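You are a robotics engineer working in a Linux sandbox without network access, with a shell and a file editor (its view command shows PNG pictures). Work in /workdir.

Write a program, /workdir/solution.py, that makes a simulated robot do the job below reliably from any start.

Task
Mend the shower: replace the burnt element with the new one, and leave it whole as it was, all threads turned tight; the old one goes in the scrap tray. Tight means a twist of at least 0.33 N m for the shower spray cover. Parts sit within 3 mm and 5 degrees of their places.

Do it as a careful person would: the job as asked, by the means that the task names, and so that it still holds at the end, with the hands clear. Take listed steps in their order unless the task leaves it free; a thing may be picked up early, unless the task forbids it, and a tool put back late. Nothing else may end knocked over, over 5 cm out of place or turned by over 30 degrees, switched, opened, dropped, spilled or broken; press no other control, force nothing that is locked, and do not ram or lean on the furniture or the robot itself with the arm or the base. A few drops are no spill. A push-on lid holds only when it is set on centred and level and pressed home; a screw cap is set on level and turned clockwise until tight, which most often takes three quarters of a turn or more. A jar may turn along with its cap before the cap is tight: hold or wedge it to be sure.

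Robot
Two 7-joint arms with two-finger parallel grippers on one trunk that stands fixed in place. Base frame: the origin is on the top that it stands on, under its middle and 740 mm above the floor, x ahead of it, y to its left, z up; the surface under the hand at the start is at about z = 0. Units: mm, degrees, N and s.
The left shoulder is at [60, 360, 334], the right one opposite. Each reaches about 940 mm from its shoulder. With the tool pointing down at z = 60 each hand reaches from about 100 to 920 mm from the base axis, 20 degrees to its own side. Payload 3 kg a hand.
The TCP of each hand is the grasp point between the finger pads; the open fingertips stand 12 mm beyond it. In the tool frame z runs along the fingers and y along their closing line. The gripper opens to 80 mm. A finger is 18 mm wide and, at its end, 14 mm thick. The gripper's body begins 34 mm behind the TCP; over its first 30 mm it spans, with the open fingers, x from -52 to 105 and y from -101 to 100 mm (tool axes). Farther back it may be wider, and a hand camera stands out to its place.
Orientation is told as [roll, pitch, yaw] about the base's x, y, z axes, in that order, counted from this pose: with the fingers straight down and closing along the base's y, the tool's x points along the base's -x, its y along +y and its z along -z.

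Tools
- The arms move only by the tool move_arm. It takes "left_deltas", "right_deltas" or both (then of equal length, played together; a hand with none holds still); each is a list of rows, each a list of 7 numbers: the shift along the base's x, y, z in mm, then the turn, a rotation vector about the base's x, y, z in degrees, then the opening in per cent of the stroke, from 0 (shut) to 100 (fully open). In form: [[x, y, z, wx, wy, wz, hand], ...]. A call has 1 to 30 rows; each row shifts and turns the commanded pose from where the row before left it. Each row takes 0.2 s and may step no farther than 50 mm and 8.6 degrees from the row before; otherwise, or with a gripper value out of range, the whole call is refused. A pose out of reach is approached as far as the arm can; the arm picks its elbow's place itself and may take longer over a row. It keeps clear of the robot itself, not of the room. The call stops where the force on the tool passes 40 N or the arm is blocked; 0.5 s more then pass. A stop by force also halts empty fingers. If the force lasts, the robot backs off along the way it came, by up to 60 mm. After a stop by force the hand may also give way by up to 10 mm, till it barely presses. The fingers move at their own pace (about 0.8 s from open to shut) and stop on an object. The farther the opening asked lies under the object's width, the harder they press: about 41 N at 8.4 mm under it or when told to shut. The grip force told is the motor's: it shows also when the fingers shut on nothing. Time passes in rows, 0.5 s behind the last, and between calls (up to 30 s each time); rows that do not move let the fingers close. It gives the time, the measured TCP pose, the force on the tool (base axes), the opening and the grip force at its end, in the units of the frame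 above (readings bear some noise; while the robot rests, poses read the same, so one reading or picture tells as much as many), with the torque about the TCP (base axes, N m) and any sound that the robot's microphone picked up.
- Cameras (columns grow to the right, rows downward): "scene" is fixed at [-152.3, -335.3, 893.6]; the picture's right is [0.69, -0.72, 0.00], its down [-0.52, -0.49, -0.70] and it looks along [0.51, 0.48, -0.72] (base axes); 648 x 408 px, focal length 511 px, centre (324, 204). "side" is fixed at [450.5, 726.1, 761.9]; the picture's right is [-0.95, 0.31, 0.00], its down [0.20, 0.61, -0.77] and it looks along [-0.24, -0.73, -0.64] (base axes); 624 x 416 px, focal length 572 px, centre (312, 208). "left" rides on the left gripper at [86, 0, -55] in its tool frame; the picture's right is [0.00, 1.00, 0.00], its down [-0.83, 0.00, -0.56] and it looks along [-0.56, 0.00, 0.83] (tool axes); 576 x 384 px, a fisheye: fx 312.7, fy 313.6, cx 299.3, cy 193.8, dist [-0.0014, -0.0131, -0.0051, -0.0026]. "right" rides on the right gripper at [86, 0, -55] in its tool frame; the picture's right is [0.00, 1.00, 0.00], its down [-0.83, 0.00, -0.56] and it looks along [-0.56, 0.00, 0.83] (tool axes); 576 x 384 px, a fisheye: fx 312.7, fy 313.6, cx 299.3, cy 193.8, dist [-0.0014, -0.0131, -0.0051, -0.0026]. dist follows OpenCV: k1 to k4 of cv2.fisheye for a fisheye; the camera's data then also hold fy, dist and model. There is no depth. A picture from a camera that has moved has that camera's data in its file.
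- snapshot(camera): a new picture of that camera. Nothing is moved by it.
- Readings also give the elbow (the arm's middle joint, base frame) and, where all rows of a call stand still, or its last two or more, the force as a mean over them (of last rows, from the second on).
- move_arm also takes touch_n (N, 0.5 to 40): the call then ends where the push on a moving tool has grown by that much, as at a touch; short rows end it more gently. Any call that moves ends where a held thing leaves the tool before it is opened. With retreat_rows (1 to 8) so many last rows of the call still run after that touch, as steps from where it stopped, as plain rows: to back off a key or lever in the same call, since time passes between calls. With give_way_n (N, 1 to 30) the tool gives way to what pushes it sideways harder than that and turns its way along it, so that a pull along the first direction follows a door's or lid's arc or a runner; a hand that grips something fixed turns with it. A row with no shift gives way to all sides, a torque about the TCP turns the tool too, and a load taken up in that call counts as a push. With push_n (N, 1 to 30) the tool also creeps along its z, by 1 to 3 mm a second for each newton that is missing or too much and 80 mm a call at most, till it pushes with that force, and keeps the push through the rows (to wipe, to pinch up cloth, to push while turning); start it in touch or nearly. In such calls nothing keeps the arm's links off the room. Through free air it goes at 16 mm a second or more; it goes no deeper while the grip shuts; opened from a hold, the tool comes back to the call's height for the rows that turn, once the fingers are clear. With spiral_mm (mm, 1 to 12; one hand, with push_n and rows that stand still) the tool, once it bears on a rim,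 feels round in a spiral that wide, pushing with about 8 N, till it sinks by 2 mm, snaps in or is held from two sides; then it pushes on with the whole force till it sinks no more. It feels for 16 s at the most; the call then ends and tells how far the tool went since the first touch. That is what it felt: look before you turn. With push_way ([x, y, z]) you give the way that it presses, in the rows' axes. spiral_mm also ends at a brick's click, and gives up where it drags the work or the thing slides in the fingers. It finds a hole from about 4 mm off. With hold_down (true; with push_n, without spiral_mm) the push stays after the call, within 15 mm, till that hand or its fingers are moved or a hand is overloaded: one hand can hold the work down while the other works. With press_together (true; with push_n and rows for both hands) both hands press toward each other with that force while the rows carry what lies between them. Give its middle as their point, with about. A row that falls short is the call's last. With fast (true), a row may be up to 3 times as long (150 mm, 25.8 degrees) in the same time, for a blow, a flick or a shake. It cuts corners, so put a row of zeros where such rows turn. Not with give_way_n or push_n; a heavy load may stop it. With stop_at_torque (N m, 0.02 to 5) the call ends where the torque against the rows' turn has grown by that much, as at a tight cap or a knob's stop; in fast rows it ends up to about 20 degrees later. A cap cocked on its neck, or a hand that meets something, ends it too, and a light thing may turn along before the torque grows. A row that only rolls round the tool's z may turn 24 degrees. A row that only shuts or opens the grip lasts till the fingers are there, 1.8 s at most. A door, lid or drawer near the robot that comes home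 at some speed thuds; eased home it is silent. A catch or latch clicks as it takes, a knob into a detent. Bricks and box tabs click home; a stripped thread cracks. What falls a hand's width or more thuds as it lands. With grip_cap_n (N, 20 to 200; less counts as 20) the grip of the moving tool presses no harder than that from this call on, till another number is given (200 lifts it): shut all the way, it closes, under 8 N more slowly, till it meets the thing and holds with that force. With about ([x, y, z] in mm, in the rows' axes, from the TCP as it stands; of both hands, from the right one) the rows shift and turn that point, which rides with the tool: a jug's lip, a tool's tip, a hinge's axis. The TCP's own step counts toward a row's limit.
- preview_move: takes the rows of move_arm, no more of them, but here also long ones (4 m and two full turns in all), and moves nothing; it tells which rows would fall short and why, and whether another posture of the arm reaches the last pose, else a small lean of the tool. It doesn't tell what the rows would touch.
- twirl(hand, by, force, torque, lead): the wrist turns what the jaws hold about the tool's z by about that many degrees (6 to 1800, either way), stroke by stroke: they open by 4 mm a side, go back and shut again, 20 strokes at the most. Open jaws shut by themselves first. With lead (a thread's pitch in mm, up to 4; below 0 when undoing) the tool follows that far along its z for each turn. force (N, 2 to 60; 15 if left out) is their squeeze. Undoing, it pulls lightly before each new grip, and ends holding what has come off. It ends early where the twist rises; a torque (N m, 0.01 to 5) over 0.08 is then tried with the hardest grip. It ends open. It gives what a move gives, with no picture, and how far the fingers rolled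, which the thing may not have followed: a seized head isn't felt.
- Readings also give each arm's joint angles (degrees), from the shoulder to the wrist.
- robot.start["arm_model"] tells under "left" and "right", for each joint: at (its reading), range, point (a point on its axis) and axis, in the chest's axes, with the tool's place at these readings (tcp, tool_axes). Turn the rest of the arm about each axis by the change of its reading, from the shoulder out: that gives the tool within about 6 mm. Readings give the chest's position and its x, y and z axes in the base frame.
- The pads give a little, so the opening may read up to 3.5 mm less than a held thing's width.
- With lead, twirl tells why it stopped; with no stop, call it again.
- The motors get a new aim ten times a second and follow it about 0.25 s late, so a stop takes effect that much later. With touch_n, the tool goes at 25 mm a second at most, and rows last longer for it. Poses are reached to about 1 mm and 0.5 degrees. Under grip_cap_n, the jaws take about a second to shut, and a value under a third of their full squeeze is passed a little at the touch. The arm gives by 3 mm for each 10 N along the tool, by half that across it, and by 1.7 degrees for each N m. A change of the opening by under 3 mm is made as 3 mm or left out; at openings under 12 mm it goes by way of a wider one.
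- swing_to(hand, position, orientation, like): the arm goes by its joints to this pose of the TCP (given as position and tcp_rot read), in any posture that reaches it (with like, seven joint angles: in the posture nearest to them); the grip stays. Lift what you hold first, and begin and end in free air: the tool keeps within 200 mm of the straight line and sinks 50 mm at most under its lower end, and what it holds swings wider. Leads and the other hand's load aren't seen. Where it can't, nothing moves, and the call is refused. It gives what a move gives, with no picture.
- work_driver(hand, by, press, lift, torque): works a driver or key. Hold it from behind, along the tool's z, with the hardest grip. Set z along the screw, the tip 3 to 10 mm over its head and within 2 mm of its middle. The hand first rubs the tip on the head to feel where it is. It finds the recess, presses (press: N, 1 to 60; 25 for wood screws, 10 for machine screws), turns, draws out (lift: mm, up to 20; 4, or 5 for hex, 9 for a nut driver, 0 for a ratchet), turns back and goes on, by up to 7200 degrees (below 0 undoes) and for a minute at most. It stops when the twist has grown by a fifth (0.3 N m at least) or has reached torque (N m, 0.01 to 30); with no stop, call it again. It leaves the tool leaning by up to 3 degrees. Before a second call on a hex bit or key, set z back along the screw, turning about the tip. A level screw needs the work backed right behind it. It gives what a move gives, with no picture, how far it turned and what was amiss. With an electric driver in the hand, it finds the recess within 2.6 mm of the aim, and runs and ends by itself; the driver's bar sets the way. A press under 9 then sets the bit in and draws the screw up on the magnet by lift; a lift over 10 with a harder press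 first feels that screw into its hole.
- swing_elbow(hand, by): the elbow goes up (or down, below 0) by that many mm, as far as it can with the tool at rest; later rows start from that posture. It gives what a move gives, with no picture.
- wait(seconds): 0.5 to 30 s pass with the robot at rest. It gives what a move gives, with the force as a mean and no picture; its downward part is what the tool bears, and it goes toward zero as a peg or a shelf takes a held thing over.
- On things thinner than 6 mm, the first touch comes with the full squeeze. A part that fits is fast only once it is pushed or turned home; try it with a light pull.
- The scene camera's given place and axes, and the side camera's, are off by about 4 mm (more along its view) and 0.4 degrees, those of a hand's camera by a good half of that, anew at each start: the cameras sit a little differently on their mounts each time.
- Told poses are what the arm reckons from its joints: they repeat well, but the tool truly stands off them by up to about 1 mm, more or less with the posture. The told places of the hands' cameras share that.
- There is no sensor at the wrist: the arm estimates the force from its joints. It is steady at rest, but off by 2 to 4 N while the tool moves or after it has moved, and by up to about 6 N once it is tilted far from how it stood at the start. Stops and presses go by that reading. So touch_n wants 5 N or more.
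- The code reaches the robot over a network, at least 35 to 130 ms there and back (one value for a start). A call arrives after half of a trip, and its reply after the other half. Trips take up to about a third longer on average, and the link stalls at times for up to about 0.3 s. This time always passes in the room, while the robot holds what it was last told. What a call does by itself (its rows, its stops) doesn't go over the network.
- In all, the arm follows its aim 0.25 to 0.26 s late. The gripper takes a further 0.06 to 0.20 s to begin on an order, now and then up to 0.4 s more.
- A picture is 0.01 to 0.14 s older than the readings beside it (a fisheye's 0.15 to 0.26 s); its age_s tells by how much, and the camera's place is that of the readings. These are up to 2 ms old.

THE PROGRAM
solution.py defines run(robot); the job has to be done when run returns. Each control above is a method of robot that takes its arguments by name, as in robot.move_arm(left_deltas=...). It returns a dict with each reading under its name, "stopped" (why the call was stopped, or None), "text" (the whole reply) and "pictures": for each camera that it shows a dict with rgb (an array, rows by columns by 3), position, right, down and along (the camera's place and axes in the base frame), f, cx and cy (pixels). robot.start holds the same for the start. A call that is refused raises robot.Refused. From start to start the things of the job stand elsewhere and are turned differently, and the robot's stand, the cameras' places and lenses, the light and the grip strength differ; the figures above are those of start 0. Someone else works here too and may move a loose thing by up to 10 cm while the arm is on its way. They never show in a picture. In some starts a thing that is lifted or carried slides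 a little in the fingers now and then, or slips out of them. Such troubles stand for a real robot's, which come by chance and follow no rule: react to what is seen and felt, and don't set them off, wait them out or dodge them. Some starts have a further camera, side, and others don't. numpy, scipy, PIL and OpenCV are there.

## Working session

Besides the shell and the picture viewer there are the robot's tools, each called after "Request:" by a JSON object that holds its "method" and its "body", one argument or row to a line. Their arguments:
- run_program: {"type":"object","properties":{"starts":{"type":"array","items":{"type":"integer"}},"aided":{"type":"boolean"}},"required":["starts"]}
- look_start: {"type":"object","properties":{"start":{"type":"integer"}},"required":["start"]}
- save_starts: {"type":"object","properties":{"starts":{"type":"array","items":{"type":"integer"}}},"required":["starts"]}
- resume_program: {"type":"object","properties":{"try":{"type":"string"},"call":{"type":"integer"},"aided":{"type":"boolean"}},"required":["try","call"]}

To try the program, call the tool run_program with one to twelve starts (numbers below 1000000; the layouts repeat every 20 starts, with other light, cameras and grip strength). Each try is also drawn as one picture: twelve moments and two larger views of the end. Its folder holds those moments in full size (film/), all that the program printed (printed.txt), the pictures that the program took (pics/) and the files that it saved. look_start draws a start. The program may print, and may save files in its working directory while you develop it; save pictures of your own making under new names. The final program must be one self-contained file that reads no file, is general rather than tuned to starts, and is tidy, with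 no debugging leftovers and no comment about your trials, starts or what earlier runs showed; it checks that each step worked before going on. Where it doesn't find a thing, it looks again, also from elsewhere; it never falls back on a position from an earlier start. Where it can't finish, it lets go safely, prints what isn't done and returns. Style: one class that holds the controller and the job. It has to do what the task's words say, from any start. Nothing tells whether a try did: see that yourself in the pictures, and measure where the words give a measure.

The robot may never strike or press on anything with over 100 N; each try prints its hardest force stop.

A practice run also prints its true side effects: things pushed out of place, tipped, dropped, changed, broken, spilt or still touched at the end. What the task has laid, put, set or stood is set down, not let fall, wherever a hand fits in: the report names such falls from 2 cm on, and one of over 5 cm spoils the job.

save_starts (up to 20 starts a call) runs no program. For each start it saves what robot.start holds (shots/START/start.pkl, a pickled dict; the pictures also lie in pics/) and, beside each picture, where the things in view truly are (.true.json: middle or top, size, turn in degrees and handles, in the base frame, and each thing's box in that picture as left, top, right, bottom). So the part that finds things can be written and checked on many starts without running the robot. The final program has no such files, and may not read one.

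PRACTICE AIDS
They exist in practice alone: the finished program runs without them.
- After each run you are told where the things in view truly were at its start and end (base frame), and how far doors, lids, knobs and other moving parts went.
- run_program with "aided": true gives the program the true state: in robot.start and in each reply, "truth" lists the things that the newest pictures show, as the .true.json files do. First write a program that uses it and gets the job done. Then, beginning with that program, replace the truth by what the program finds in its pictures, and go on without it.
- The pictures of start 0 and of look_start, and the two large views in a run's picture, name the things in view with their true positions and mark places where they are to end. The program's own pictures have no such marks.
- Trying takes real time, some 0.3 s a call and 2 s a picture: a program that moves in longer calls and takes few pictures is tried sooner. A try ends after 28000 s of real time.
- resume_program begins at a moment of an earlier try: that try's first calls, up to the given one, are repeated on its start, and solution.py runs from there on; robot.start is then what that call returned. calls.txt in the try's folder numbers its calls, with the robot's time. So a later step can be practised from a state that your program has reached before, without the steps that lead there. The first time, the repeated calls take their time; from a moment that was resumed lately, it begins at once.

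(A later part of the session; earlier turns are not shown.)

```bash
cd /workdir; sed -n 330,680p src/e_job.py
```

```text
    def stroke(self, way, rise, strength, most=np.inf):
        """Turn the cover up (1) or down (-1) its thread, by this many mm at the most; gives its new rise."""
        hand = self.fitter
        self.wind_back(way, rise)
        if not self.grip(hand, PARTS["cover"]["width"], strength):
            raise RuntimeError("the cover was not gripped")
        by = way * min(abs(self.roll_room(way)), 360 * most / PITCH)
        guard = dict(stop_at_torque=0.9) if way < 0 else {}
        return rise + PITCH * self.roll(hand, by, PITCH * by / 360, **guard) / 360

    def unscrew_cover(self):
        """Turn the cover till it follows a light pull."""
        hand, part, rise = self.fitter, PARTS["cover"], self.excess("cover")
        self.reach_round("cover")
        self.note_shower(part["top"] + part["thread"], sure=False)
        for _ in range(9):
            rise = self.stroke(1, rise, part["grip"] + 3 * self.retries)
            if rise > part["thread"] - 0.6:
                height = self.pose(hand)[0][2]
                self.shift(hand, 5 * UP, rest=1)
                if self.pose(hand)[0][2] > height + 3:
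                    return
                self.relax(hand)
        raise RuntimeError("the cover does not come off its thread")

    def tighten(self, rise):
        """Turn the cover on till its twist has been felt; tells whether it was."""
        hand = self.fitter
        for _ in range(3):
            self.wind_back(-1, rise)
            self.reading = self.robot.twirl(hand=hand, by=540, force=25, lead=PITCH, torque=TIGHT)
            self.aim[hand], rise = self.pose(hand), 0
            if any(words in str(self.reading["stopped"]) for words in ("torque asked for", "too hard")):
                return True
        return False

    def screw_on_cover(self):
        hand, part = self.fitter, PARTS["cover"]
        self.put_back("cover")
        rise = self.excess("cover")
        self.reach_round("cover")
        for _ in range(6):
            if rise > 1.8:
                rise = self.stroke(-1, rise, 25, most=rise - 1.3)
        tight = self.tighten(rise)
        self.let_go(hand, 80)
        self.note_shower(part["top"] + 1, sure=False)
        home = self.shower_top() < part["top"] + 1.3
        if not home and self.retries < 2:
            self.unscrew_cover()
            self.lift_off("cover")
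        if not (tight and home):
            raise RuntimeError("the cover is not screwed home")

    # Elements that lie on the table

    def rate_grip(self, hand, solids, centre, axis, way):
        """One way to grip a lying element, with the room that it leaves and what it costs."""
        spin, roll, pitch, along, depth, margin = way
        normal = unit(UP - axis[2] * axis)
        square = np.column_stack([axis, np.cross(-normal, axis), -normal])
        axes = square @ Rotation.from_euler("XYZ", (roll, -pitch, spin), degrees=True).as_matrix()
        sine = min(1, abs(axis @ axes[:, 1]))
        cosine, endways = np.sqrt(1 - sine ** 2), sine > 0.75
        half = PINS_OUT * sine + 9 * cosine if endways else (ELEMENT_RADIUS + 9 * sine) / cosine
        skew = 1.5 * cosine if endways else sine
        position = centre + (PIN_LENGTH / 2 if endways else along) * axis - depth * axes[:, 2]
        fingers = np.concatenate([finger_points(2 * (half + margin)), finger_points(2 * half)])
        poses = [(position - back * axes[:, 2], axes) for back in (0, 12, 25)]
        tips, floor = gaps(solids, fingers, poses).min(), position[2] + (fingers @ axes[2]).min()
        room = min(gaps(solids, BODY_POINTS, poses).min(), position[2] + (BODY_POINTS @ axes[2]).min())
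        strain = self.strain(hand, position, axes)
        fumbles = sum(np.linalg.norm(position - tried) < 12 and np.trace(axes.T @ turned) > 2.8
                      for tried, turned in self.fumbled)
        awkward = np.hypot(roll, pitch) / 8 + abs(along) / 10 + (depth - margin) / 4 + 6 * endways + 4 * strain ** 2
        cramped = lack(tips, 5) + 4 * lack(tips, 1) + 0.6 * lack(room, 18) + 3 * lack(room, 7) + 5 * lack(floor, 2)
        return dict(pose=poses[0], opening=2 * (half + margin), width=2 * PINS_OUT if endways else 20, depth=depth,
                    cost=awkward + cramped + 1.6 * max(0, depth - 9) + 25 * skew ** 2 + 150 * skew ** 4 + 5 * fumbles,
                    room=min(tips + 5, floor + 8, room), strain=strain)

    def element_grips(self, hand, centre, axis, for_passing):
        """Grips of a lying element, the best first; for passing, its pins point toward the hand's camera."""
        rate = functools.partial(self.rate_grip, hand, self.things_round(centre, 300), centre, axis)

        def cost(way):
            return rate(way)["cost"]

        if for_passing:
            ways = itertools.product([0], range(-30, 31, 10), (0, 15), [10.5], (4.5, 6.5), (9.5, 5))
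        else:
            leans = range(-40, 41, 20)
            limits = (-360, 360), (-55, 55), (-45, 45), (-14, 14), (4.5, SHALLOWEST - 1), (4, 9.5)
            ways = [min(itertools.product([square + off], leans, leans, (-10, 0, 10), (8, 14), [5]), key=cost)
                    for square in (0, 90, 180, -90) for off in (-15, 0, 15)]
            for steps in ((10, 10, 10, 4, -2, 2), (-4, -4, -4, -2, -1, 1)):
                ways = [refine(cost, way, steps, limits) for way in ways]
        room, strain = (9, 1) if for_passing else (3, 1.5)
        return [grip for grip in sorted(map(rate, ways), key=lambda grip: grip["cost"])
                if grip["room"] > room and grip["strain"] < strain]

    def pins_in_place(self, hand, centre, axis):
        """Whether the hand's camera shows the pins of an element that is taken to lie so, pointing toward it."""
        view, across = self.look(hand), self.pose(hand)[1][:, 1]
        axes = np.column_stack([across, np.cross(axis, across), axis])
        found = find_pins(view, centre + PINS_OUT * axis, axes)
        return found is not None and np.linalg.norm(found[0]) < 4.5

    def pick_element(self, hand, name, centre, axis, for_passing):
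        """Pick up a lying element; tells whether there was a grip for it."""
        for grip in self.element_grips(hand, centre, axis, for_passing)[:20]:
            (position, axes), width = grip["pose"], grip["width"]
            above = position - 28 * axes[:, 2], axes
            if self.in_reach(hand, above, grip["pose"], above, (above[0] + 60 * UP, axes)):
                break
        else:
            return False
        self.opening[hand] = grip["opening"]
        self.fumbled.append(grip["pose"])
        self.travel(hand, above)
        self.settle(hand)
        if self.approach(hand, position):
            self.settle(hand)
        elif for_passing or grip["depth"] + (position - self.pose(hand)[0]) @ axes[:, 2] > SHALLOWEST + 1:
            raise RuntimeError(f"something is in the way of the {name}")
        position = self.aim[hand][0]
        if for_passing and not self.pins_in_place(hand, centre, axis) or not self.grip(hand, width, 30):
            raise RuntimeError(f"the {name} is no longer where it was seen")
        centre, axis = axes.T @ (centre - position), axes.T @ axis
        if width < ELEMENT_BODY:
            centre, axis = centre * [1, 0, 1], unit(axis * [1, 0, 1])
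        self.note_load(hand, name, centre, axis)
        self.back_off(hand, 28, step=8)
        self.fumbled.clear()
        return True

    def lay_down(self, hand, places, floor=0):
        """Lay the held element on one of these places, as level as may be; a new one, ready to be picked up."""
        load, points = self.load[hand], self.carried(hand)
        opening, poses, regrips, costs = load["width"] + 20, [], [], []
        for (rank, place), yaw, pitch in itertools.product(enumerate(places), range(0, 360, 20), range(-39, 40, 13)):
            axes = attitude(yaw, pitch * heading(yaw + 90))
            axis = axes @ load["axis"]
            poses.append((at(place - axes @ load["centre"], floor - (points @ axes[2]).min()), axes))
            regrips.append((at(place + 10 * axis, 16), attitude(bearing(axis) + 180)))
            costs.append(rank / 10 + 3 * self.strain(hand, *poses[-1]) ** 2 + 16 * abs(axis[2]) + abs(pitch) / 100)
        room = self.clearance(hand, poses, opening)
        costs = costs + lack(room, 20) / 2 + 3 * lack(room, 8)
        if load["name"] == "new element":
            room = gaps(self.things(), BODY_POINTS, regrips)
            costs += [20 * self.strain(self.helper, *pose) ** 2 for pose in regrips] + lack(room, 60) / 10 + lack(room, 30)
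        self.set_down(hand, [poses[i] for i in np.argsort(costs)], opening)

    def put_down(self, hand):
        """Put what the hand holds where it can stay."""
        name = self.load[hand]["name"]
        if "rings" in PARTS[name]:
            self.park(name)
        elif name == "burnt element":
            self.locate_tray(hand)
            self.lay_down(hand, [at(self.places["tray"], 0)], TRAY_FLOOR)
        else:
            self.lay_down(hand, self.free_places(self.pose(hand)[0], 50, hand, self.helper)[:72:3])

    def pick_anyhow(self, name, lying, preferred):
        """Have the preferred hand pick up an element, or the other if its grip is far better; gives that hand."""
        costs = {hand: min([np.inf] + [grip["cost"] for grip in self.element_grips(hand, *lying, False)])
                 for hand in SIDE}
        for hand in sorted(SIDE, key=lambda hand: costs[hand] - 5 * (hand == preferred)):
            if self.pick_element(hand, name, *self.locate_element(hand, name), False):
                return hand
        raise RuntimeError(f"there is no grip for the {name} where it lies")

    def pick_for_passing(self, name):
        """Have the helper pick up an element; one that lies awkwardly is laid elsewhere first."""
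        for _ in range(3):
            lying = self.locate_element(self.helper, name)
            if self.pick_element(self.helper, name, *lying, True):
                return
            self.put_down(self.pick_anyhow(name, lying, self.helper))
        raise RuntimeError(f"the {name} could not be laid ready for passing")

    # The burnt element

    def scrapped(self):
        """Whether something as large as an element is seen in the red tray."""
        view = self.locate_tray(self.fitter)
        grid = raised(plan_grid(self.places["tray"], (80, 80), 2), TRAY_FLOOR + ELEMENT_RADIUS)
        other = sample(view, "seen", grid) * (1 - sample(view, "red", grid))
        return ring_mean(other, 2, 0, 8)[covers(self.solids["tray"], grid, 10)].max() > 0.7

    def scrap_old_element(self):
        name = "burnt element"
        if self.excess(name) is not None:
            self.reach_round(name)
            self.lift_off(name)
            self.put_down(self.fitter)
        elif self.scrapped():
            return
        else:
            self.put_down(self.pick_anyhow(name, self.locate_element(self.fitter, name), self.fitter))
        if not self.scrapped():
            raise RuntimeError("the burnt element is not in the tray")

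    # The new element

    def socket_yaw(self):
        """The direction of the line through the empty socket's two holes."""
        hand, socket = self.fitter, at(self.axis, SOCKET_TOP)
        for turned in (0, 80, -80):
            for view in self.views_of(hand, socket, 130, slant=20, yaws=[self.easy_yaw(hand, socket) + turned]):
                found = find_pair(view, -view["light"], socket, np.eye(3), 4)
                if found and np.linalg.norm(found[0]) < 2.5:
                    return found[1]
        raise RuntimeError("the socket's holes were not found")

    def pass_element(self):
        """The fitter takes the new element from the helper by its head, crosswise to the helper's jaws."""
        helper, fitter, load = self.helper, self.fitter, self.load[self.helper]
        taking = attitude(0, (SIDE[helper] * 80, 0, 0))
        pins, jaws, tool_y = taking[:, 2], SIDE[helper] * heading(0), heading(90)
        giving = np.column_stack([pins, jaws, np.cross(pins, jaws)])
        giving = giving @ np.column_stack([load["axis"], tool_y, np.cross(load["axis"], tool_y)]).T
        to_head, options = (ELEMENT["depth"] - ELEMENT_BODY / 2) * pins, []
        for x, aside, z in itertools.product((420, 380, 340), (140, 80, 20), (220, 260, 300)):
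            centre = np.array([x, SIDE[helper] * aside, z], float)
            pose = centre - giving @ load["centre"], giving
            rolled = [(centre + to_head, taking @ turn(roll * UP)) for roll in range(0, 360, 45)]
            if min(self.clearance(helper, [pose]).min(), self.clearance(fitter, rolled).min()) > 30:
                folded = max(0, 390 - self.wrist(fitter, *rolled[0])[0])
                options.append((z + 2 * folded + 2 * max(0, 140 - apart(centre, self.axis)), pose))
        position, _ = self.go_to_first(helper, [pose for _, pose in sorted(options, key=lambda option: option[0])])
        centre = position + giving @ load["centre"]
        self.settle(helper)
        self.opening[fitter] = 44
        self.travel(fitter, (centre + to_head - 90 * pins, taking))
        self.move(fitter, centre + to_head - 30 * pins)
        if not self.pins_in_place(helper, centre, pins):
            raise RuntimeError("the new element has slid in the fingers")
        if not self.approach(fitter, centre + to_head):
            raise RuntimeError("the new element could not be passed over")
        self.settle(fitter)
        self.hold_from_above("new element")
        self.let_go(helper, 80)
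        self.back_off(helper, 30)
        self.shift(helper, 20 * pins)

    def measure_pins(self):
        """Roll the element before the helper's camera: gives its pins' middle and direction in the fitter's frame."""
        fitter, (position, start) = self.fitter, self.aim[self.fitter]
        middle = (self.load[fitter]["centre"][2] + PINS_OUT) * UP
        rows, places, directions = [], [], []
        for roll in (0, 80, -80, -40, 40):
            if len(places) < 3:
                self.move(fitter, position, start @ turn(SIDE[fitter] * roll * UP))
                view = self.look(self.helper)
                tool, axes = self.pose(fitter)
                if found := find_pins(view, tool + axes @ middle, axes):
                    rows.append(np.hstack([np.eye(2), (axes.T @ start)[:2, :2]]))
                    places.append(found[0])
                    directions.append(found[1])
        if not places:
            raise RuntimeError("the new element's pins were not seen")
        offset = np.linalg.lstsq(np.vstack(rows), np.concatenate(places), rcond=None)[0][:2]
        return middle + at(offset, 0), directions[0] + wrap(np.array(directions) - directions[0], 180).mean()

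    def plug_in_element(self):
        hand, name = self.fitter, "new element"
        if self.sits(name):
            return
        if self.excess(name) is not None:
            self.reach_round(name)
            self.lift_off(name)
            self.put_down(hand)
        holes = self.socket_yaw()
        self.pick_for_passing(name)
        self.pass_element()
        tip, direction = self.measure_pins()
        self.back_off(self.helper, 60)
        self.stand_by(self.helper)
        middle = self.easy_yaw(hand, self.axis)
        self.over_shower(self.grip_height(name) + 22, middle + wrap(holes + direction - middle, 180), tip)
        for offset in [(0, 0), *(1.6 * heading(angle)[:2] for angle in range(0, 360, 60)), (0, 0)]:
            excess = self.lower_in(name, tip, offset)
            if excess < 4.3:
                break
        snapped = self.press_home(name)
        if snapped or excess < 4.3:
            self.leave_in_shower(name, 0)
        if self.load[hand] or not self.sits(name, snapped):
            raise RuntimeError("the new element did not go into its socket")

    # The job

    def withdraw(self):
        """Take both hands clear, putting down what they hold."""
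        for hand in sorted(SIDE, key=lambda hand: self.load[hand] is not None):
            if not self.load[hand]:
                self.let_go(hand, self.width(hand) + 22)
            if np.linalg.norm(self.pose(hand)[0] - self.pose(OTHER[hand])[0]) < 150:
                self.back_off(hand, 110, step=12)
            elif self.pose(hand)[0][2] < 170:
                self.back_off(hand, 28, step=12)
            if self.load[hand]:
                self.put_down(hand)
            self.stand_by(hand)

    def let_down(self):
        """The last resort: set each load down right where it is."""
        for hand in SIDE:
            if self.load[hand]:
                self.touch_down(hand, self.carried(hand)[:, 2].max())
                self.let_go(hand, 80)
                self.back_off(hand, 70, step=12)

    def attempt(self, step, tries):
        """Do a step, starting afresh from empty hands after a setback; tells whether it got done."""
        for self.retries in range(tries):
            try:
                if self.retries:
                    self.withdraw()
                step()
                return True
            except (RuntimeError, ValueError, self.robot.Refused) as setback:
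                print(f"Setback: {setback}")
        return False

    def mend(self):
        steps = {
            "find the shower": self.prepare,
            "take off the cover": lambda: self.take_off("cover"),
            "take off the strainer": lambda: self.take_off("strainer"),
            "take off the chamber with its seal": lambda: self.take_off("chamber"),
            "lay the burnt element in the scrap tray": self.scrap_old_element,
            "plug in the new element": self.plug_in_element,
            "put back the chamber with its seal": lambda: self.put_back("chamber"),
            "put back the strainer": lambda: self.put_back("strainer"),
            "screw on the cover": self.screw_on_cover,
        }
        undone = list(itertools.dropwhile(lambda what: self.attempt(steps[what], 6), steps))
        if not self.attempt(self.withdraw, 3):
            self.attempt(self.let_down, 1)
            undone.append("take the hands clear")
        print(f"Not done: {'; '.join(undone)}." if undone else "The shower is mended.")


def run(robot):
    ShowerRepair(robot).mend()
```

```bash
cd /workdir; cat src/a_geometry.py src/c_finders.py
```

```text
"""Mends the electric shower with two arms.

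One hand, the fitter, takes off the cover, the strainer and the chamber with its seal, lays the
burnt element in the scrap tray and builds the shower up again. The other hand, the helper, picks
up the new element, passes it over head first and shows the fitter where its pins are.
Lengths are in mm, angles in degrees, forces in N.
"""
import functools
import itertools

import cv2
import numpy as np
from scipy import ndimage
from scipy.optimize import least_squares, minimize
from scipy.spatial.transform import Rotation

UP = np.array([0.0, 0.0, 1.0])
DOWN = np.diag([-1.0, 1.0, -1.0])
SIDE = {"left": 1, "right": -1}
OTHER = {"left": "right", "right": "left"}
CAMERA = np.array([86.0, 0.0, -55.0])
CAMERA_SLANT = 34
FINGERTIP = 12
STRIDE = 35
ROLL_MIDDLE, ROLL_SPAN = -45, 142
WORK_AREA = (300, 0), (340, 680)

# The parts. top: height in the whole shower; below: height of the shower once the part is off;
# depth: how far under its top it is gripped; grip and push: forces to hold it and to snap it home;
# thread: how far it is screwed down; look: the material that shows it; rings: its outline as (height, radius).
ELEMENT = dict(top=133, below=97, height=47, depth=8, width=22)
PARTS = {
    "cover": dict(top=154, below=143, height=67, depth=8, width=57, grip=40, thread=6.3, look="pale",
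                  rings=((0, 50.5), (22, 50), (38, 42), (67, 28))),
    "strainer": dict(top=143, below=140, height=11, depth=-2.5, width=49, grip=20, look="pale",
                     rings=((10, 23.5), (11, 23.5))),
    "chamber": dict(top=140, below=133, height=55, depth=8, width=43.5, grip=20, push=36, look="blue",
                    rings=((31, 22), (55, 22))),
    "burnt element": dict(ELEMENT, grip=25, look="dark"),
    "new element": dict(ELEMENT, grip=40, push=34, look="pale"),
}
ELEMENTS = "burnt element", "new element"
RIM_TOP, SOCKET_TOP, BOARD_TOP, TRAY_FLOOR, LOOSE_TOP = 97, 92, 14, 4, 80
HOLE_RINGS = np.array([6.5, 13.5, 20.5])
ELEMENT_RADIUS, ELEMENT_BODY, PIN_LENGTH, PIN_SPACING = 11.5, 41, 6, 12
PINS_OUT = (ELEMENT_BODY + PIN_LENGTH) / 2
SHALLOWEST = FINGERTIP + 3.5
PITCH, TIGHT = 2, 0.55


# Geometry

def turn(vector):
    """The matrix of a rotation vector."""
    return Rotation.from_rotvec(np.asarray(vector, float), degrees=True).as_matrix()


def heading(angle):
    return np.array([np.cos(np.radians(angle)), np.sin(np.radians(angle)), 0.0])


def bearing(vector):
    return np.degrees(np.arctan2(vector[1], vector[0]))


def wrap(angle, period=360):
    return (angle + period / 2) % period - period / 2


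def unit(vector):
    return vector / max(np.linalg.norm(vector), 1e-9)


def at(point, height):
    return np.array([point[0], point[1], height], float)


def apart(a, b):
    """Distance in plan."""
    return float(np.hypot(a[0] - b[0], a[1] - b[1]))


def attitude(yaw, lean=(0, 0, 0)):
    """Axes of a tool that points down, is turned by yaw and then leant by a rotation vector."""
    return turn(lean) @ turn(yaw * UP) @ DOWN


def yaw_and_lean(axes):
    lean = unit(np.cross(-UP, axes[:, 2])) * np.degrees(np.arccos(np.clip(-axes[2, 2], -1, 1)))
    return bearing(-(turn(-lean) @ axes)[:, 0]), lean


def circle(centre, axis, radius, count=32):
    first = unit(np.cross(axis, UP if abs(axis[2]) < 0.9 else heading(0)))
    angles = np.linspace(0, 2 * np.pi, count, endpoint=False)[:, None]
    return centre + radius * (np.cos(angles) * first + np.sin(angles) * np.cross(axis, first))


def plan_grid(centre, half, step):
    """Points in plan, indexed by x and then y."""
    lines = [c + np.arange(-h, h + step / 2, step) for c, h in zip(centre[:2], half)]
    return np.stack(np.meshgrid(*lines, indexing="ij"), -1)


def raised(points, height):
    return np.concatenate([points[..., :2], np.full(points.shape[:-1] + (1,), float(height))], -1)


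def ramp(value, low, high):
    return np.clip((value - low) / (high - low), 0, 1)


def lack(value, wanted):
    return np.maximum(0, wanted - value)


def refine(cost, start, steps, limits=None):
    """A least cost close to start, sought in steps of about these sizes."""
    options = dict(initial_simplex=np.vstack([start, start + np.diag(steps)]), xatol=0.2, fatol=2e-3, maxfev=200)
    return minimize(cost, start, method="Nelder-Mead", bounds=limits, options=options).x


# Obstacles: upright prisms with rounded corners, which may be hollow or have a front that leans back

def block(centre, yaw, half, top, rounding=0.0, slope=None, wall=np.inf):
    return dict(centre=np.array(centre[:2], float), yaw=yaw, half=np.array(half, float), top=top,
                rounding=rounding, slope=slope, wall=wall)


def column(centre, radius, top):
    return block(centre, 0, (radius, radius), top, radius)


def distance_to(solid, points):
    """Signed distance of points from a prism."""
    cosine, sine, _ = heading(solid["yaw"])
    local = (points[..., :2] - solid["centre"]) @ np.array([[cosine, -sine], [sine, cosine]])
    beyond = np.abs(local) - solid["half"] + solid["rounding"]
    side = np.linalg.norm(np.maximum(beyond, 0), axis=-1) + np.minimum(beyond.max(-1), 0) - solid["rounding"]
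    side = np.maximum(side, -side - solid["wall"])
    over = points[..., 2] - solid["top"]
    gap = np.hypot(np.maximum(side, 0), np.maximum(over, 0)) + np.minimum(np.maximum(side, over), 0)
    if solid["slope"]:
        face = points[..., 2] - solid["slope"] * (local[..., 0] + solid["half"][0])
        gap = np.maximum(gap, face / np.hypot(1, solid["slope"]))
    return gap


def covers(solid, place, margin=0):
    """Whether a place lies within a prism's outline in plan, by this margin."""
    return distance_to(dict(solid, wall=np.inf, top=np.inf, slope=None), place) < -margin


def gaps(solids, points, poses):
    """For each pose, the least distance of these tool points from the solids."""
    positions, axes = (np.array(part) for part in zip(*poses))
    placed = positions[:, None] + points @ axes.transpose(0, 2, 1)
    return np.min([np.full(len(poses), np.inf), *(distance_to(solid, placed).min(1) for solid in solids)], 0)


def box_points(xs, ys, zs, step):
    lines = [np.linspace(a, b, int(np.ceil((b - a) / step)) + 1) for a, b in (xs, ys, zs)]
    return np.array(list(itertools.product(*lines)))


FINGER_POINTS = np.concatenate([
    box_points((-9, 9), (0, 13), (-5, 12), 9), box_points((-10, 10), (12, 26), (-30, -20), 14)])
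BODY_POINTS = np.concatenate([
    box_points((-17, 17), (-100, 100), (-34, -34), 17), box_points((-21, 21), (-101, 101), (-105, -60), 42),
    box_points((-52, -52), (-16, 16), (-79, -44), 18), box_points((-25, 25), (-95, 95), (-155, -125), 50),
    *[[(x, -14, z), (x, 14, z)] for x, z in ((97, -48), (109, -68), (73, -60), (86, -81), (50, -78))],
    *[circle(z * UP, UP, 52, 10) for z in (-140, -180, -220, -265)]])


def finger_points(width):
    """Points on both fingers, in the tool's frame."""
    finger = FINGER_POINTS + [0, width / 2, 0]
    return np.concatenate([finger, finger * [1, -1, 1]])


def footprint(part):
    """The radius that a part takes up in plan."""
    return max(28, part["rings"][0][1]) if "rings" in part else 27


def element_points(centre, axis):
    """Points on an element whose body has this middle and whose pins point along axis."""
    tips = circle(centre + (ELEMENT_BODY / 2 + PIN_LENGTH) * axis, axis, PIN_SPACING / 2)
    return np.concatenate([cylinder(centre, axis, ELEMENT_RADIUS, ELEMENT_BODY), tips])[::2]


def cylinder(centre, axis, radius, length):
    return np.concatenate([circle(centre + end * length / 2 * axis, axis, radius) for end in (-1, 1)])


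# Finding the things of the job

def find_shower(views):
    """The shower's axis in plan: a pale dome with the cradle's wood all round its foot."""
    grid = plan_grid(*WORK_AREA, 4)
    dome = ring_mean(in_all(views, "pale", raised(grid, 148)), 4, 0, 26)
    foot = ring_mean(in_any(views, "wood", raised(grid, 14)), 4, 54, 62)
    score = dome * foot
    return grid[peak(score)] if score.max() > 0.25 else None


def find_cradle(views, axis):
    """The cradle's plate and cheeks, and the shower's pipe and wires."""
    grid = plan_grid(axis, (130, 130), 2)
    table = in_any(views, "table", raised(grid, 6))
    _, _, yaw = fit_box(1 - table, table, grid, (64, 86), np.arange(-90, 90, 1.5), 8)
    pipe = np.array([axis + out * heading(yaw)[:2] for out in (75, 85, 95)])
    if in_all(views, "pale", raised(pipe, 55)).mean() < in_all(views, "pale", raised(2 * axis - pipe, 55)).mean():
        yaw += 180

    def piece(offset, turned, half, top, slope=None):
        return block(axis + turn(yaw * UP)[:2, :2] @ offset, yaw + turned, half, top, slope=slope)

    return {"plate": piece((0, 0), 0, (64, 86), BOARD_TOP), "cheeks": piece((0, 0), 0, (42, 72), 67),
            "pipe": piece((70, 0), 0, (36, 11), 68), "wires": piece((55, -4), 0, (27, 28), 34),
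            "left wire": piece((102, 32), 205, (25, 2.5), 25, 0.52),
            "right wires": piece((101, -33), 160, (25, 6), 25, 0.52)}


def find_board(views, name, half, height, known=()):
    """Centre and yaw of a rectangle of one material that stands on the table, or None."""
    grid = raised(plan_grid(*WORK_AREA, 4), height)
    stuff = in_all(views, name, grid)
    for solid in known:
        stuff[distance_to(solid, raised(grid, 1)) < 12] = 0
    size = np.hypot(*half)
    score = ring_mean(stuff, 4, 0, min(half)) * ramp(ring_mean(in_any(views, "table", grid), 4, size, size + 30), 0, 0.3)
    if score.max() < 0.5:
        return None
    grid = plan_grid(grid[peak(score)], (size + 44, size + 44), 2)
    stuff = in_all(views, name, raised(grid, height))
    score, centre, yaw = fit_box(stuff, 1 - stuff, grid, half, np.arange(-90, 90, 3), 7)
    return (centre, yaw) if score > 0.4 else None


def find_leaflet(views):
    """The leaflet's stand, from the straight edge that it makes with the table."""
    grid = plan_grid((400, 0), (450, 750), 6)
    table = in_any(views, "table", raised(grid, 0))
    paper = np.minimum(1 - table, in_any(views, "pale", raised(grid, 0)))
    score, centre, yaw = fit_box(paper, table, grid, (97, 210), np.arange(-60, 60, 2), 18, front_only=True)
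    return block(centre, yaw, (100, 230), 270, slope=2.0) if score > 0.2 else None


def loose_things(views, name, radius, height, count=3):
    """Places where a thing of about this radius and material may lie, the likeliest first."""
    grid = raised(plan_grid(*WORK_AREA, 3), height)
    stuff = in_all(views, name, grid)
    ground = np.max([in_any(views, kind, grid) for kind in ("table", "wood", "red")], 0)
    around = ring_mean(ground, 3, 1.3 * radius + 12, 1.3 * radius + 30)
    score = ring_mean(stuff, 3, 0, radius) * around ** 2
    return [place for place, strength in blobs(score, grid, count, 2 * radius) if strength > 0.1]


def find_standing(view, part, near, least=0.28):
    """Where in plan a round part stands on the table close to near, or None if it shows less contrast than this."""
    rings = np.concatenate([circle(height * UP, UP, radius) for height, radius in part["rings"]])
    tries = plan_grid(near, (12, 12), 6).reshape(-1, 2)
    start = max(tries, key=lambda place: outline_contrast(view, part["look"], rings + at(place, 0), 6)[0])
    fit, contrast = fit_outline([view], part["look"], lambda place: [rings + at(place, 0)], start, (3, 3))
    return fit if contrast > least else None


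def slanted(yaw, slant):
    return heading(yaw) * np.cos(np.radians(slant)) + UP * np.sin(np.radians(slant))


def find_lying(views, name, near, solids, reach=20):
    """An element that lies close to near or leans there on one of the solids, or None.

    Gives the middle of its body, the way its pins point and how plainly they show.
    """
    grid = plan_grid(near, (reach + 32, reach + 32), 1.5)
    stuff = in_all(views[:1], name, raised(grid, near[2]))
    score, centre, yaw = fit_box(stuff, 1 - stuff, grid, (ELEMENT_BODY / 2, 10), np.arange(0, 180, 7.5), 6)
    if score < 0.35:
        return None

    def ceramic_ends(fit):
        axis = slanted(*fit[3:])
        return [cylinder(fit[:3] + out * axis, axis, ELEMENT_RADIUS, length) for out, length in ((-15.25, 10.5), (17.75, 5.5))]

    def unlikely(fit):
        points = element_points(fit[:3], slanted(*fit[3:]))
        hovering = abs(points[:, 2].min() - near[2] + ELEMENT_RADIUS)
        sunk = max([0] + [-2 - distance_to(solid, points).min() for solid in solids])
        return 0.0015 * abs(fit[4]) + 0.03 * hovering + 0.02 * sunk

    def pins(fit):
        """How much more brass there is just beyond the base than farther out."""
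        axis = slanted(*fit[3:])
        close, far = (np.concatenate([circle(fit[:3] + out * axis, axis, 6, 24) for out in outs]) for outs in ((23, 25), (31, 33)))
        return np.mean([np.sort(sample(view, "brass", close))[-6:].mean() - sample(view, "brass", far).mean() for view in views])

    fits = [fit_outline(views, name, ceramic_ends, [*centre, near[2] + abs(slant) / 3, yaw + way, slant], (3, 3, 2, 8, 8), unlikely, (3, 1.5))
            for way in (0, 180) for slant in (0, -20, 20, -38, 38)]
    fit, contrast = max(fits, key=lambda found: found[1] - unlikely(found[0]) + 0.25 * ramp(pins(found[0]), 0.1, 0.4))
    return (fit[:3], slanted(*fit[3:]), pins(fit)) if contrast > 0.22 else None


def find_pins(view, centre, axes):
    """An element's pins, as find_pair gives them; glare may take the yellow out of them."""
    return find_pair(view, view["brass"], centre, axes, 10) or find_pair(view, view["warm"], centre, axes, 10)
```

```bash
cd /workdir; cat src/b_vision.py; cat tools/resume.py; cat exp/cling.py; cat tools/devlog.py
```

```text
# Pictures

def distortion(angle, view):
    return angle * np.polyval([*view["dist"][::-1], 1], angle ** 2)


def project(view, points):
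    """Column and row of points in a fisheye picture."""
    local = (points - view["origin"]) @ view["axes"].T
    radial = np.hypot(local[..., 0], local[..., 1]) + 1e-9
    angle = np.minimum(np.arctan2(radial, local[..., 2]), 1.35)
    return view["centre"] + view["focal"] * local[..., :2] * (distortion(angle, view) / radial)[..., None]


def rays(view, pixels):
    flat = (pixels - view["centre"]) / view["focal"]
    radial = np.linalg.norm(flat, axis=-1) + 1e-9
    angle = radial
    for _ in range(6):
        angle = angle + radial - distortion(angle, view)
    return np.concatenate([flat * (np.sin(angle) / radial)[..., None], np.cos(angle)[..., None]], -1) @ view["axes"]


def pick(image, pixels):
    return ndimage.map_coordinates(image, [pixels[..., 1], pixels[..., 0]], order=1)


def sample(view, name, points):
    return pick(view[name], project(view, points))


def tints(rgb):
    """Log brightness, and the logs of red and of blue over green."""
    logs = np.log(cv2.GaussianBlur(np.asarray(rgb, np.float32), (0, 0), 0.8) + 4)
    return logs.mean(-1), logs[..., 0] - logs[..., 1], logs[..., 2] - logs[..., 1]


def materials(rgb, table_tint):
    """How much each pixel looks like each material, judged against the table's own tint."""
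    light, red, blue = tints(rgb)
    red, blue = red - table_tint[0], blue - table_tint[1]
    grey = ramp(blue + 0.25 * np.minimum(red, 0.2), 0.06, 0.17) * ramp(red, 0.62, 0.5) * ramp(blue - red, 0.36, 0.26)
    shade = np.median(light) - light
    dark = ramp(shade, 0.7, 1) * ramp(red, 0.68, 0.55) * ramp(blue, -0.2, -0.08) * ramp(blue - red, 0.6, 0.3)
    return dict(light=light, pale=grey * ramp(shade, 1.35, 1.05), dark=dark,
                table=(1 - grey) * ramp(red, 0.3, 0.2) * ramp(np.abs(blue), 0.2, 0.12),
                wood=ramp(red, 0.2, 0.3) * ramp(red, 0.72, 0.6) * ramp(blue, 0.06, 0),
                red=ramp(red, 0.55, 0.75), blue=ramp(blue - red, 0.3, 0.6),
                brass=ramp(-blue, 0.1, 0.8), warm=ramp(red - blue / 2, 0, 0.7))


def all_rays(view, step):
    rows, columns = view["light"].shape
    lines = [np.arange(step / 2 - 0.5, count, step) for count in (columns, rows)]
    return rays(view, np.stack(np.meshgrid(*lines), -1))


def full_size(view, mask):
    return cv2.resize(mask.astype(np.float32), view["light"].shape[::-1], interpolation=cv2.INTER_LINEAR)


def past_the_hand(view, position, axes, width):
    """The pixels that the camera's own hand doesn't fill."""
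    way, eye = all_rays(view, 2) @ axes, (view["origin"] - position) @ axes
    hidden = way[..., 2] < -0.36 * way[..., 0]
    for x in np.linspace(-10, 10, 9):
        reach = (x - eye[0]) / np.minimum(way[..., 0], -1e-6)
        y, z = np.abs(eye[1] + reach * way[..., 1]) - width / 2, eye[2] + reach * way[..., 2]
        hidden |= (z < 14) & (y > -2) & (y < 17 + 14 * ramp(z, 0, -20))
    return full_size(view, ~hidden)


def without(view, solids, floor=0):
    """The view with what these solids hide of the level at floor marked as unseen."""
    way = all_rays(view, 4)
    length = (view["origin"][2] - floor) / np.maximum(-way[..., 2], 1e-6)
    gone, free = np.zeros_like(length), length < 1500
    while (going := free & (gone < length)).any():
        points = view["origin"] + gone[going, None] * way[going]
        gap = np.min([distance_to(solid, points) for solid in solids], 0)
        free[going] = gap > 2
        gone[going] += np.maximum(gap, 6)
    return dict(view, seen=view["seen"] * full_size(view, free))


def in_any(views, name, points):
    return np.max([sample(view, name, points) * sample(view, "seen", points) for view in views], 0)


def in_all(views, name, points):
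    """The least share of a material among the views that show each point; 0 where none does."""
    seen = np.array([sample(view, "seen", points) > 0.5 for view in views])
    return np.where(seen, [sample(view, name, points) for view in views], 1).min(0) * seen.any(0)


def filtered(image, kernel):
    return cv2.filter2D(image.astype(np.float32), -1, (kernel / kernel.sum()).astype(np.float32),
                        borderType=cv2.BORDER_CONSTANT)


def ring_mean(image, step, inner, outer):
    radius = np.linalg.norm(plan_grid((0, 0), [step * np.ceil(outer / step)] * 2, step), axis=-1)
    return filtered(image, (radius >= inner) & (radius <= outer))


def peak(image):
    return np.unravel_index(np.argmax(image), image.shape)


def fit_box(inside, outside, grid, half, yaws, band, front_only=False):
    """Score, centre and yaw of the rectangle that has the one map just inside it and the other just outside."""
    step = grid[1, 0, 0] - grid[0, 0, 0]
    cells = plan_grid((0, 0), [step * np.ceil((np.hypot(*half) + band) / step)] * 2, step)
    best = (-1, None, None)
    for yaw in yaws:
        local = cells @ turn(yaw * UP)[:2, :2]
        edge = (np.abs(local) - half).max(-1)
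        used = (np.abs(edge) < band) & ((local[..., 0] < 40 - half[0]) | (not front_only))
        score = filtered(inside, used & (edge < 0)) * filtered(outside, used & (edge >= 0))
        best = max(best, (float(score.max()), grid[peak(score)], yaw), key=lambda found: found[0])
    return best


def blobs(image, grid, count, spacing):
    """Places and strengths of the strongest peaks of a map on a regular grid."""
    step = np.linalg.norm(grid[1, 0] - grid[0, 0])
    top = (image == ndimage.maximum_filter(image, 2 * int(spacing / step) + 1)) & (image > 0)
    top[[0, -1]] = top[:, [0, -1]] = False
    found = []
    for i, j in sorted(np.argwhere(top).tolist(), key=lambda cell: -image[tuple(cell)])[:count]:
        place = grid[i, j].copy()
        for a, b in (((i - 1, j), (i + 1, j)), ((i, j - 1), (i, j + 1))):
            bend = max(2 * image[i, j] - image[a] - image[b], 1e-9)
            place += (grid[b] - grid[i, j]) * (image[b] - image[a]) / (2 * bend)
        found.append((place, float(image[i, j])))
    return found


def dark_spots(view, centre, reach, size, count):
    """The darkest spots of about this radius on the level plane round centre."""
    step = size / 3
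    grid = raised(plan_grid(centre, (reach, reach), step), centre[2])
    light = sample(view, "light", grid)
    depth = ndimage.gaussian_filter(light, 5) - ndimage.gaussian_filter(light, 2)
    return blobs(depth * (ndimage.minimum_filter(sample(view, "seen", grid), 9) > 0.9), grid, count, 2 * size)


def spray_holes(view, near, reach=30):
    """The middle of the cover's three rings of holes, in space, or None."""
    spots = np.array([place for place, _ in dark_spots(view, near, reach + 24, 1.1, 90)]).reshape(-1, 3)[:, :2]
    if len(spots) < 20:
        return None

    def misses(fit, points):
        radius = np.linalg.norm(points - fit[..., None, :2], axis=-1) / fit[..., 2:]
        return radius - HOLE_RINGS[np.abs(radius[..., None] - HOLE_RINGS).argmin(-1)]

    tries = np.concatenate([raised(plan_grid(near, (reach, reach), 0.7), s).reshape(-1, 3) for s in (0.92, 0.96, 1, 1.04, 1.08)])
    fit = tries[np.argmax(np.exp(-2 * misses(tries, spots) ** 2).sum(-1))]
    for limit in (1.2, 0.6):
        holes = spots[np.abs(misses(fit, spots)) < limit]
        if len(holes) < 24:
            return None
        fit = least_squares(misses, fit, args=(holes,), loss="soft_l1", f_scale=0.15).x
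    if np.median(np.abs(misses(fit, holes))) > 0.17:
        return None
    return view["origin"] + (at(fit, near[2]) - view["origin"]) / fit[2]


def outline_contrast(view, name, points, band):
    """Along the outline of the points' convex hull: how much more of a material lies inside than outside."""
    pixels = project(view, points)
    hull = pixels[cv2.convexHull(pixels.astype(np.float32), returnPoints=False)[:, 0]]
    edges = np.roll(hull, -1, 0) - hull
    lengths = np.linalg.norm(edges, axis=1) + 1e-9
    pieces = np.ceil(lengths / 2).astype(int)
    edge = np.repeat(np.arange(len(hull)), pieces)
    share = (np.arange(len(edge)) - (np.cumsum(pieces) - pieces)[edge] + 0.5) / pieces[edge]
    line = hull[edge] + share[:, None] * edges[edge]
    scale = view["focal"][0] / np.linalg.norm(points.mean(0) - view["origin"])
    outward = (edges[:, ::-1] * [1, -1] / lengths[:, None])[edge] * max(band * scale, 1.5)
    probes = line + np.array([-1, -0.4, 0.4, 1])[:, None, None] * outward
    weights = (lengths / pieces)[edge] * pick(view["seen"], probes).min(0) / lengths.sum()
    return weights @ (np.array([0.5, 0.5, -0.5, -0.5]) @ pick(view[name], probes)), weights.sum()


def fit_outline(views, name, shape, start, steps, cost=lambda fit: 0, bands=(4, 1.5)):
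    """Fit the convex bodies shape(fit) to a material's outline; gives the fit and its contrast."""
    def contrast(fit, band):
        found = np.array([outline_contrast(view, name, body, band) for body in shape(fit) for view in views])
        return found[:, 0].mean() / max(found[:, 1].mean(), 0.4)

    fit = np.array(start, float)
    for band in bands:
        fit = refine(lambda tried: cost(tried) - contrast(tried, band), fit, np.array(steps) * band / 4)
    return fit, contrast(fit, bands[-1])


def corrected(view, error):
    """The view with its camera shifted and turned, in its own axes, by the error of its mount."""
    return dict(view, origin=view["origin"] + error[:3] @ view["axes"], axes=turn(error[3:]) @ view["axes"])


def fit_mount(sightings, height):
    """The mount's error and the place of a mark at a known height, from (view, place seen) pairs."""
    def misses(fit):
        mark, out = at(fit[6:], height), [fit[:3] / 3, fit[3:6] / 0.25]
        for view, seen in sightings:
            true, told = corrected(view, fit[:6]), view["axes"] @ (seen - view["origin"])
            miss = true["axes"] @ (mark - true["origin"]) - told
            along = (miss @ unit(told)) * unit(told)
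            out.append((miss - along) / 0.2 + along / (0.4 * (np.linalg.norm(told) / 140) ** 2))
        return np.concatenate(out)

    fit = least_squares(misses, np.r_[np.zeros(6), sightings[0][1][:2]], loss="soft_l1", f_scale=2)
    return fit.x[:6], fit.x[6:], float(np.abs(fit.fun[6:]).max())


def find_pair(view, values, centre, axes, reach):
    """Two spots of high value a pin spacing apart, on the plane of axes' x and y through centre.

    Gives their middle and the direction of their line in that plane, or None.
    """
    step, half = 0.4, reach + PIN_SPACING
    plane = plan_grid((0, 0), (half, half), step)
    image = pick(values, project(view, centre + plane @ axes[:, :2].T))
    image = ndimage.gaussian_filter(image, 1 / step) - ndimage.gaussian_filter(image, 4 / step)
    middles = plan_grid((0, 0), (reach, reach), 0.6).reshape(-1, 1, 2)
    arms = np.array([PIN_SPACING / 2 * heading(angle)[:2] for angle in range(0, 180, 6)])
    pairs = np.array([middles + arms, middles - arms]).reshape(2, -1, 2)
    strengths = pick(image, (pairs[..., ::-1] + half) / step).min(0)
    if strengths.max() < 0.15:
        return None
    spots, weights = pairs[:, strengths.argmax()], np.maximum(image - 0.3 * strengths.max(), 0)
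    for _ in range(3):
        near = weights * (np.linalg.norm(plane - spots[:, None, None], axis=-1) < 5.5)
        spots = np.tensordot(near, plane, 2) / near.sum((1, 2))[:, None]
    return (spots.mean(0), bearing(spots[0] - spots[1])) if abs(apart(*spots) - PIN_SPACING) < 2 else None
"""resume.py run start call script.py: builds a solution.py that restores the job's state and runs script's body(job)."""
import sys, pickle, glob, re, subprocess, numpy as np
run, start, call, script = sys.argv[1], sys.argv[2], int(sys.argv[3]), sys.argv[4]
d = sorted(glob.glob(f'/workdir/runs/*{run}_start{start}'))[-1]
st = pickle.load(open(d + '/states.pkl', 'rb')); log = open(d + '/log.txt').read()
near = st[max(n for n in st if n <= call)]
last = {s['hand']: s for n, s in sorted(st.items())}
fitter = re.search(r'over_shower\(.*\n(?:.*\n)*?\s*#\d+ move_ (\w)', log).group(1)
datum = float(re.search(r'touch_down -> ([\d.]+)', log).group(1)) - 166
s0 = pickle.load(open(f'/workdir/shots/{int(start) % 20}/start.pkl', 'rb'))
state = dict(solids={a: {b: (float(c) if isinstance(c, np.floating) else c) for b, c in v.items()} for a, v in near['solids'].items()}, mount={h: last[h]['mount'] for h in last}, tint={h: last[h]['tint'] for h in last},
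             fitter={'l': 'left', 'r': 'right'}[fitter], datum=datum, arm={h: dict(point=np.array(s0['arm_model'][h]['point']).tolist()) for h in last}, chest=list(map(float, s0['chest position'])))
subprocess.run(['/workdir/tools/build.sh', 'dev'])
open('/workdir/solution.py', 'a').write(f'''
inf = np.inf
_STATE = {state!r}
{open(script).read()}
def run(robot):
    import pickle
    robot.start.setdefault('arm_model', _STATE['arm']); robot.start.setdefault('chest position', _STATE['chest'])
    p = _Proxy(robot); job = p.job = ShowerRepair(p)
    job.solids.update({{a: {{b: np.array(c) if isinstance(c, list) else c for b, c in x.items()}} for a, x in _STATE['solids'].items()}})
    job.mount = {{h: np.array(m) for h, m in _STATE['mount'].items()}}; job.tint = _STATE['tint']; job.datum = _STATE['datum']
    job.fitter = _STATE['fitter']; job.helper = OTHER[job.fitter]; job.axis = job.solids['stack']['centre']; job.top = job.solids['stack']['top']
    job.places = {{a: s['centre'] for a, s in job.solids.items() if a in PARTS or a == 'tray'}}
    job.opening = {{h: min(80, job.width(h)) for h in SIDE}}
    def overview():
        for hand in SIDE:
            axes = attitude(0, (0, 28, 0)); job.stand_by(OTHER[hand]); job.opening[hand] = 0
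            job.travel(hand, (np.array([220, SIDE[hand] * 175, 440]) - axes @ CAMERA, axes)); job.overview.append(job.look(hand))
        job.solids.update(find_cradle(job.overview, job.axis))
    job.take_overview = overview
    try: body(job)
    except Exception:
        _LOG.append(_tb.format_exc()); print('FAILED', _tb.format_exc().splitlines()[-1], 'call', p.n)
    finally:
        print('t', job.reading['t'], 'calls', p.n)
        open('log.txt', 'w').write('\\n'.join(_LOG) + '\\n'); pickle.dump(p.states, open('states.pkl', 'wb'))
''')
print(state['fitter'], datum, list(state['solids']))
def body(job):
    h, name = job.fitter, 'chamber'
    job.note_shower(133); job.free_places = lambda *a: np.array([[400., -540, 1]])
    job.hold_from_above(name)
    length = job.grip_height(name, on_table=True)
    job.over_shower(PARTS[name]['below'] + length + 10)
    ex = job.lower_in(name, length * UP); print('excess', ex)
    job.leave_in_shower(name, ex); print('width', job.width(h), job.force(h))
    job.back_off(h, 30, step=10)
    job.move(h, opening=0, rest=1, grip_cap_n=20); print('shut', job.width(h))
    job.take_off(name)
    job.move(h, opening=0, rest=1, grip_cap_n=20); print('shut', job.width(h))


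# ---- development logging (never in the final file) ----
import inspect as _inspect, traceback as _tb, time as _time
_LOG = []
def _fmt(x, d=0):
    if isinstance(x, dict): return '<view>' if 'light' in x else '{' + ','.join(f'{k}:{_fmt(v)}' for k, v in x.items()) + '}'
    if isinstance(x, np.ndarray):
        if x.shape == (3, 3):
            y, l = yaw_and_lean(x); return f'R({y:.0f};{l[0]:.0f},{l[1]:.0f})'
        return '[' + ' '.join(f'{v:.1f}' if abs(v) > 2 else f'{v:.2f}' for v in x.ravel()) + ']' if x.size <= 8 else f'<{x.shape}>'
    if isinstance(x, (list, tuple)): return '(' + ', '.join(_fmt(v) for v in x) + ')' if len(x) <= 5 else f'<{len(x)}>'
    if isinstance(x, (float, np.floating)): return f'{x:.2f}'
    return str(x)
_depth = [0]
def _log(s): _LOG.append('  ' * _depth[0] + s)
def _wrap(name, f):
    def g(*a, **k):
        _log(f'{name}({", ".join([_fmt(v) for v in a if not isinstance(v, ShowerRepair)] + [n + "=" + _fmt(v) for n, v in k.items()])})')
        _depth[0] += 1; n = len(_LOG)
        try: r = f(*a, **k)
        except Exception as e:
            _log(f'!! {type(e).__name__}: {e}'); raise
        finally: _depth[0] -= 1
        if r is not None:
            if len(_LOG) == n: _LOG[-1] += ' -> ' + _fmt(r)
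            else: _log(f'{name} -> ' + _fmt(r))
        return r
    return g
_QUIET = set('pose yaw force width last_joint unhidden wrist easy_yaw strain things things_round carried clearance waypoints rows route in_reach play move shift back_off look check_loads grip_height note_shower note_place note_tray note_load free_places rate_grip element_grips relax let_go travel settle excess shower_top roll_room lying_at stand_by go_to_first raise_elbow'.split())
for _n, _f in list(vars(ShowerRepair).items()):
    if _inspect.isfunction(_f) and not _n.startswith('_') and _n not in _QUIET and not _inspect.isgeneratorfunction(_f): setattr(ShowerRepair, _n, _wrap(_n, _f))
for _n in [n for n in globals() if n.startswith('find_')] + ['spray_holes', 'fit_mount', 'loose_things']:
    globals()[_n] = _wrap(_n, globals()[_n])
_fo = fit_outline
def fit_outline(*a, **k):
    r = _fo(*a, **k); _log('outline ' + _fmt(r)); return r
_eg = ShowerRepair.element_grips
def _eg2(self, *a):
    r = _eg(self, *a); _log('element_grips ' + _fmt(a) + f' n{len(r)} ' + (_fmt(r[0]) if r else '')); return r
ShowerRepair.element_grips = _eg2
class _Proxy:
    def __init__(s, robot): s.r = robot; s.start = robot.start; s.Refused = robot.Refused; s.n = 0; s.job = None; s.states = {}
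    def __getattr__(s, name):
        def call(**k):
            s.n += 1
            r = getattr(s.r, name)(**k)
            h = k.get('hand') or k.get('camera') or ('left' if 'left_deltas' in k else 'right')
            if name == 'preview_move':
                if 'every row' not in r['text']: _log(f'#{s.n} preview {r["text"][:200]!r}')
                return r
            rows = k.get(h + '_deltas', [])
            o = ' '.join(f'{a}={v}' for a, v in k.items() if not a.endswith('deltas') and a not in ('hand', 'camera'))
            ex = {a: v for a, v in r.items() if not a.startswith(('left_', 'right_', 'chest')) and 'joints allow' not in a and a not in ('t', 'text', 'pictures', 'truth', 'stops so far') and v}
            if name == 'snapshot':
                r0, r = r, dict(s.job.reading, pictures=r['pictures'], truth=r.get('truth')); _log(f'#{s.n} snap {h}')
            elif h in SIDE:
                _log(f'#{s.n} {name[:5]} {h[0]} n{len(rows)} {o} t{r["t"]:.0f} {r[h + "_position"]} {r[h + "_tcp_rot"]} F{r.get(h + "_mean force", r[h + "_wrist_force"])} w{r[h + "_gripper_width"]} g{r[h + "_grasp_force"]} J{[round(j) for j in r[h + "_joint angles"]]} {ex or ""}'.replace(', ', ','))
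                for t in (r.get('truth') or []):
                    if s.job.load[h] and s.job.load[h]['name'].split()[-1] in t['name'] and 'centre' in t: _log(f'   held {t["name"]} {t["centre"]} t{t["tilt"]}')
            if name == 'snapshot':
                s.states[s.n] = dict(hand=h, mount=s.job.mount[h].tolist(), tint=[float(t) for t in s.job.tint.get(h, [])], width=r[h + '_gripper_width'],
                                     poses={a: (r[a + '_position'], r[a + '_tcp_rot']) for a in SIDE}, origin=[float(v) for v in r['pictures'][h]['position']],
                                     solids={a: {b: (c.tolist() if isinstance(c, np.ndarray) else c) for b, c in v.items()} for a, v in s.job.solids.items()},
                                     stack=[f.function for f in _inspect.stack()[1:14] if f.function not in ('g', 'call')], truth=r.get('truth'))
                if r.get('truth'):
                    _log('   T ' + '; '.join(f'{t["name"].replace("shower ", "")} {t["centre"]} y{t["yaw"]:.0f} t{t["tilt"]}'.replace('.0', '').replace(', ', ',') for t in r['truth'] if 'centre' in t and 'leaflet' not in t['name']))
            return r
        return call
def run(robot):
    import pickle
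    p = _Proxy(robot); job = p.job = ShowerRepair(p)
    try: job.mend()
    except Exception:
        _LOG.append(_tb.format_exc()); print('FAILED', _tb.format_exc().splitlines()[-1], 'call', p.n)
    finally:
        print('t', job.reading['t'], 'calls', p.n)
        open('log.txt', 'w').write('\n'.join(_LOG) + '\n'); pickle.dump(p.states, open('states.pkl', 'wb'))
```

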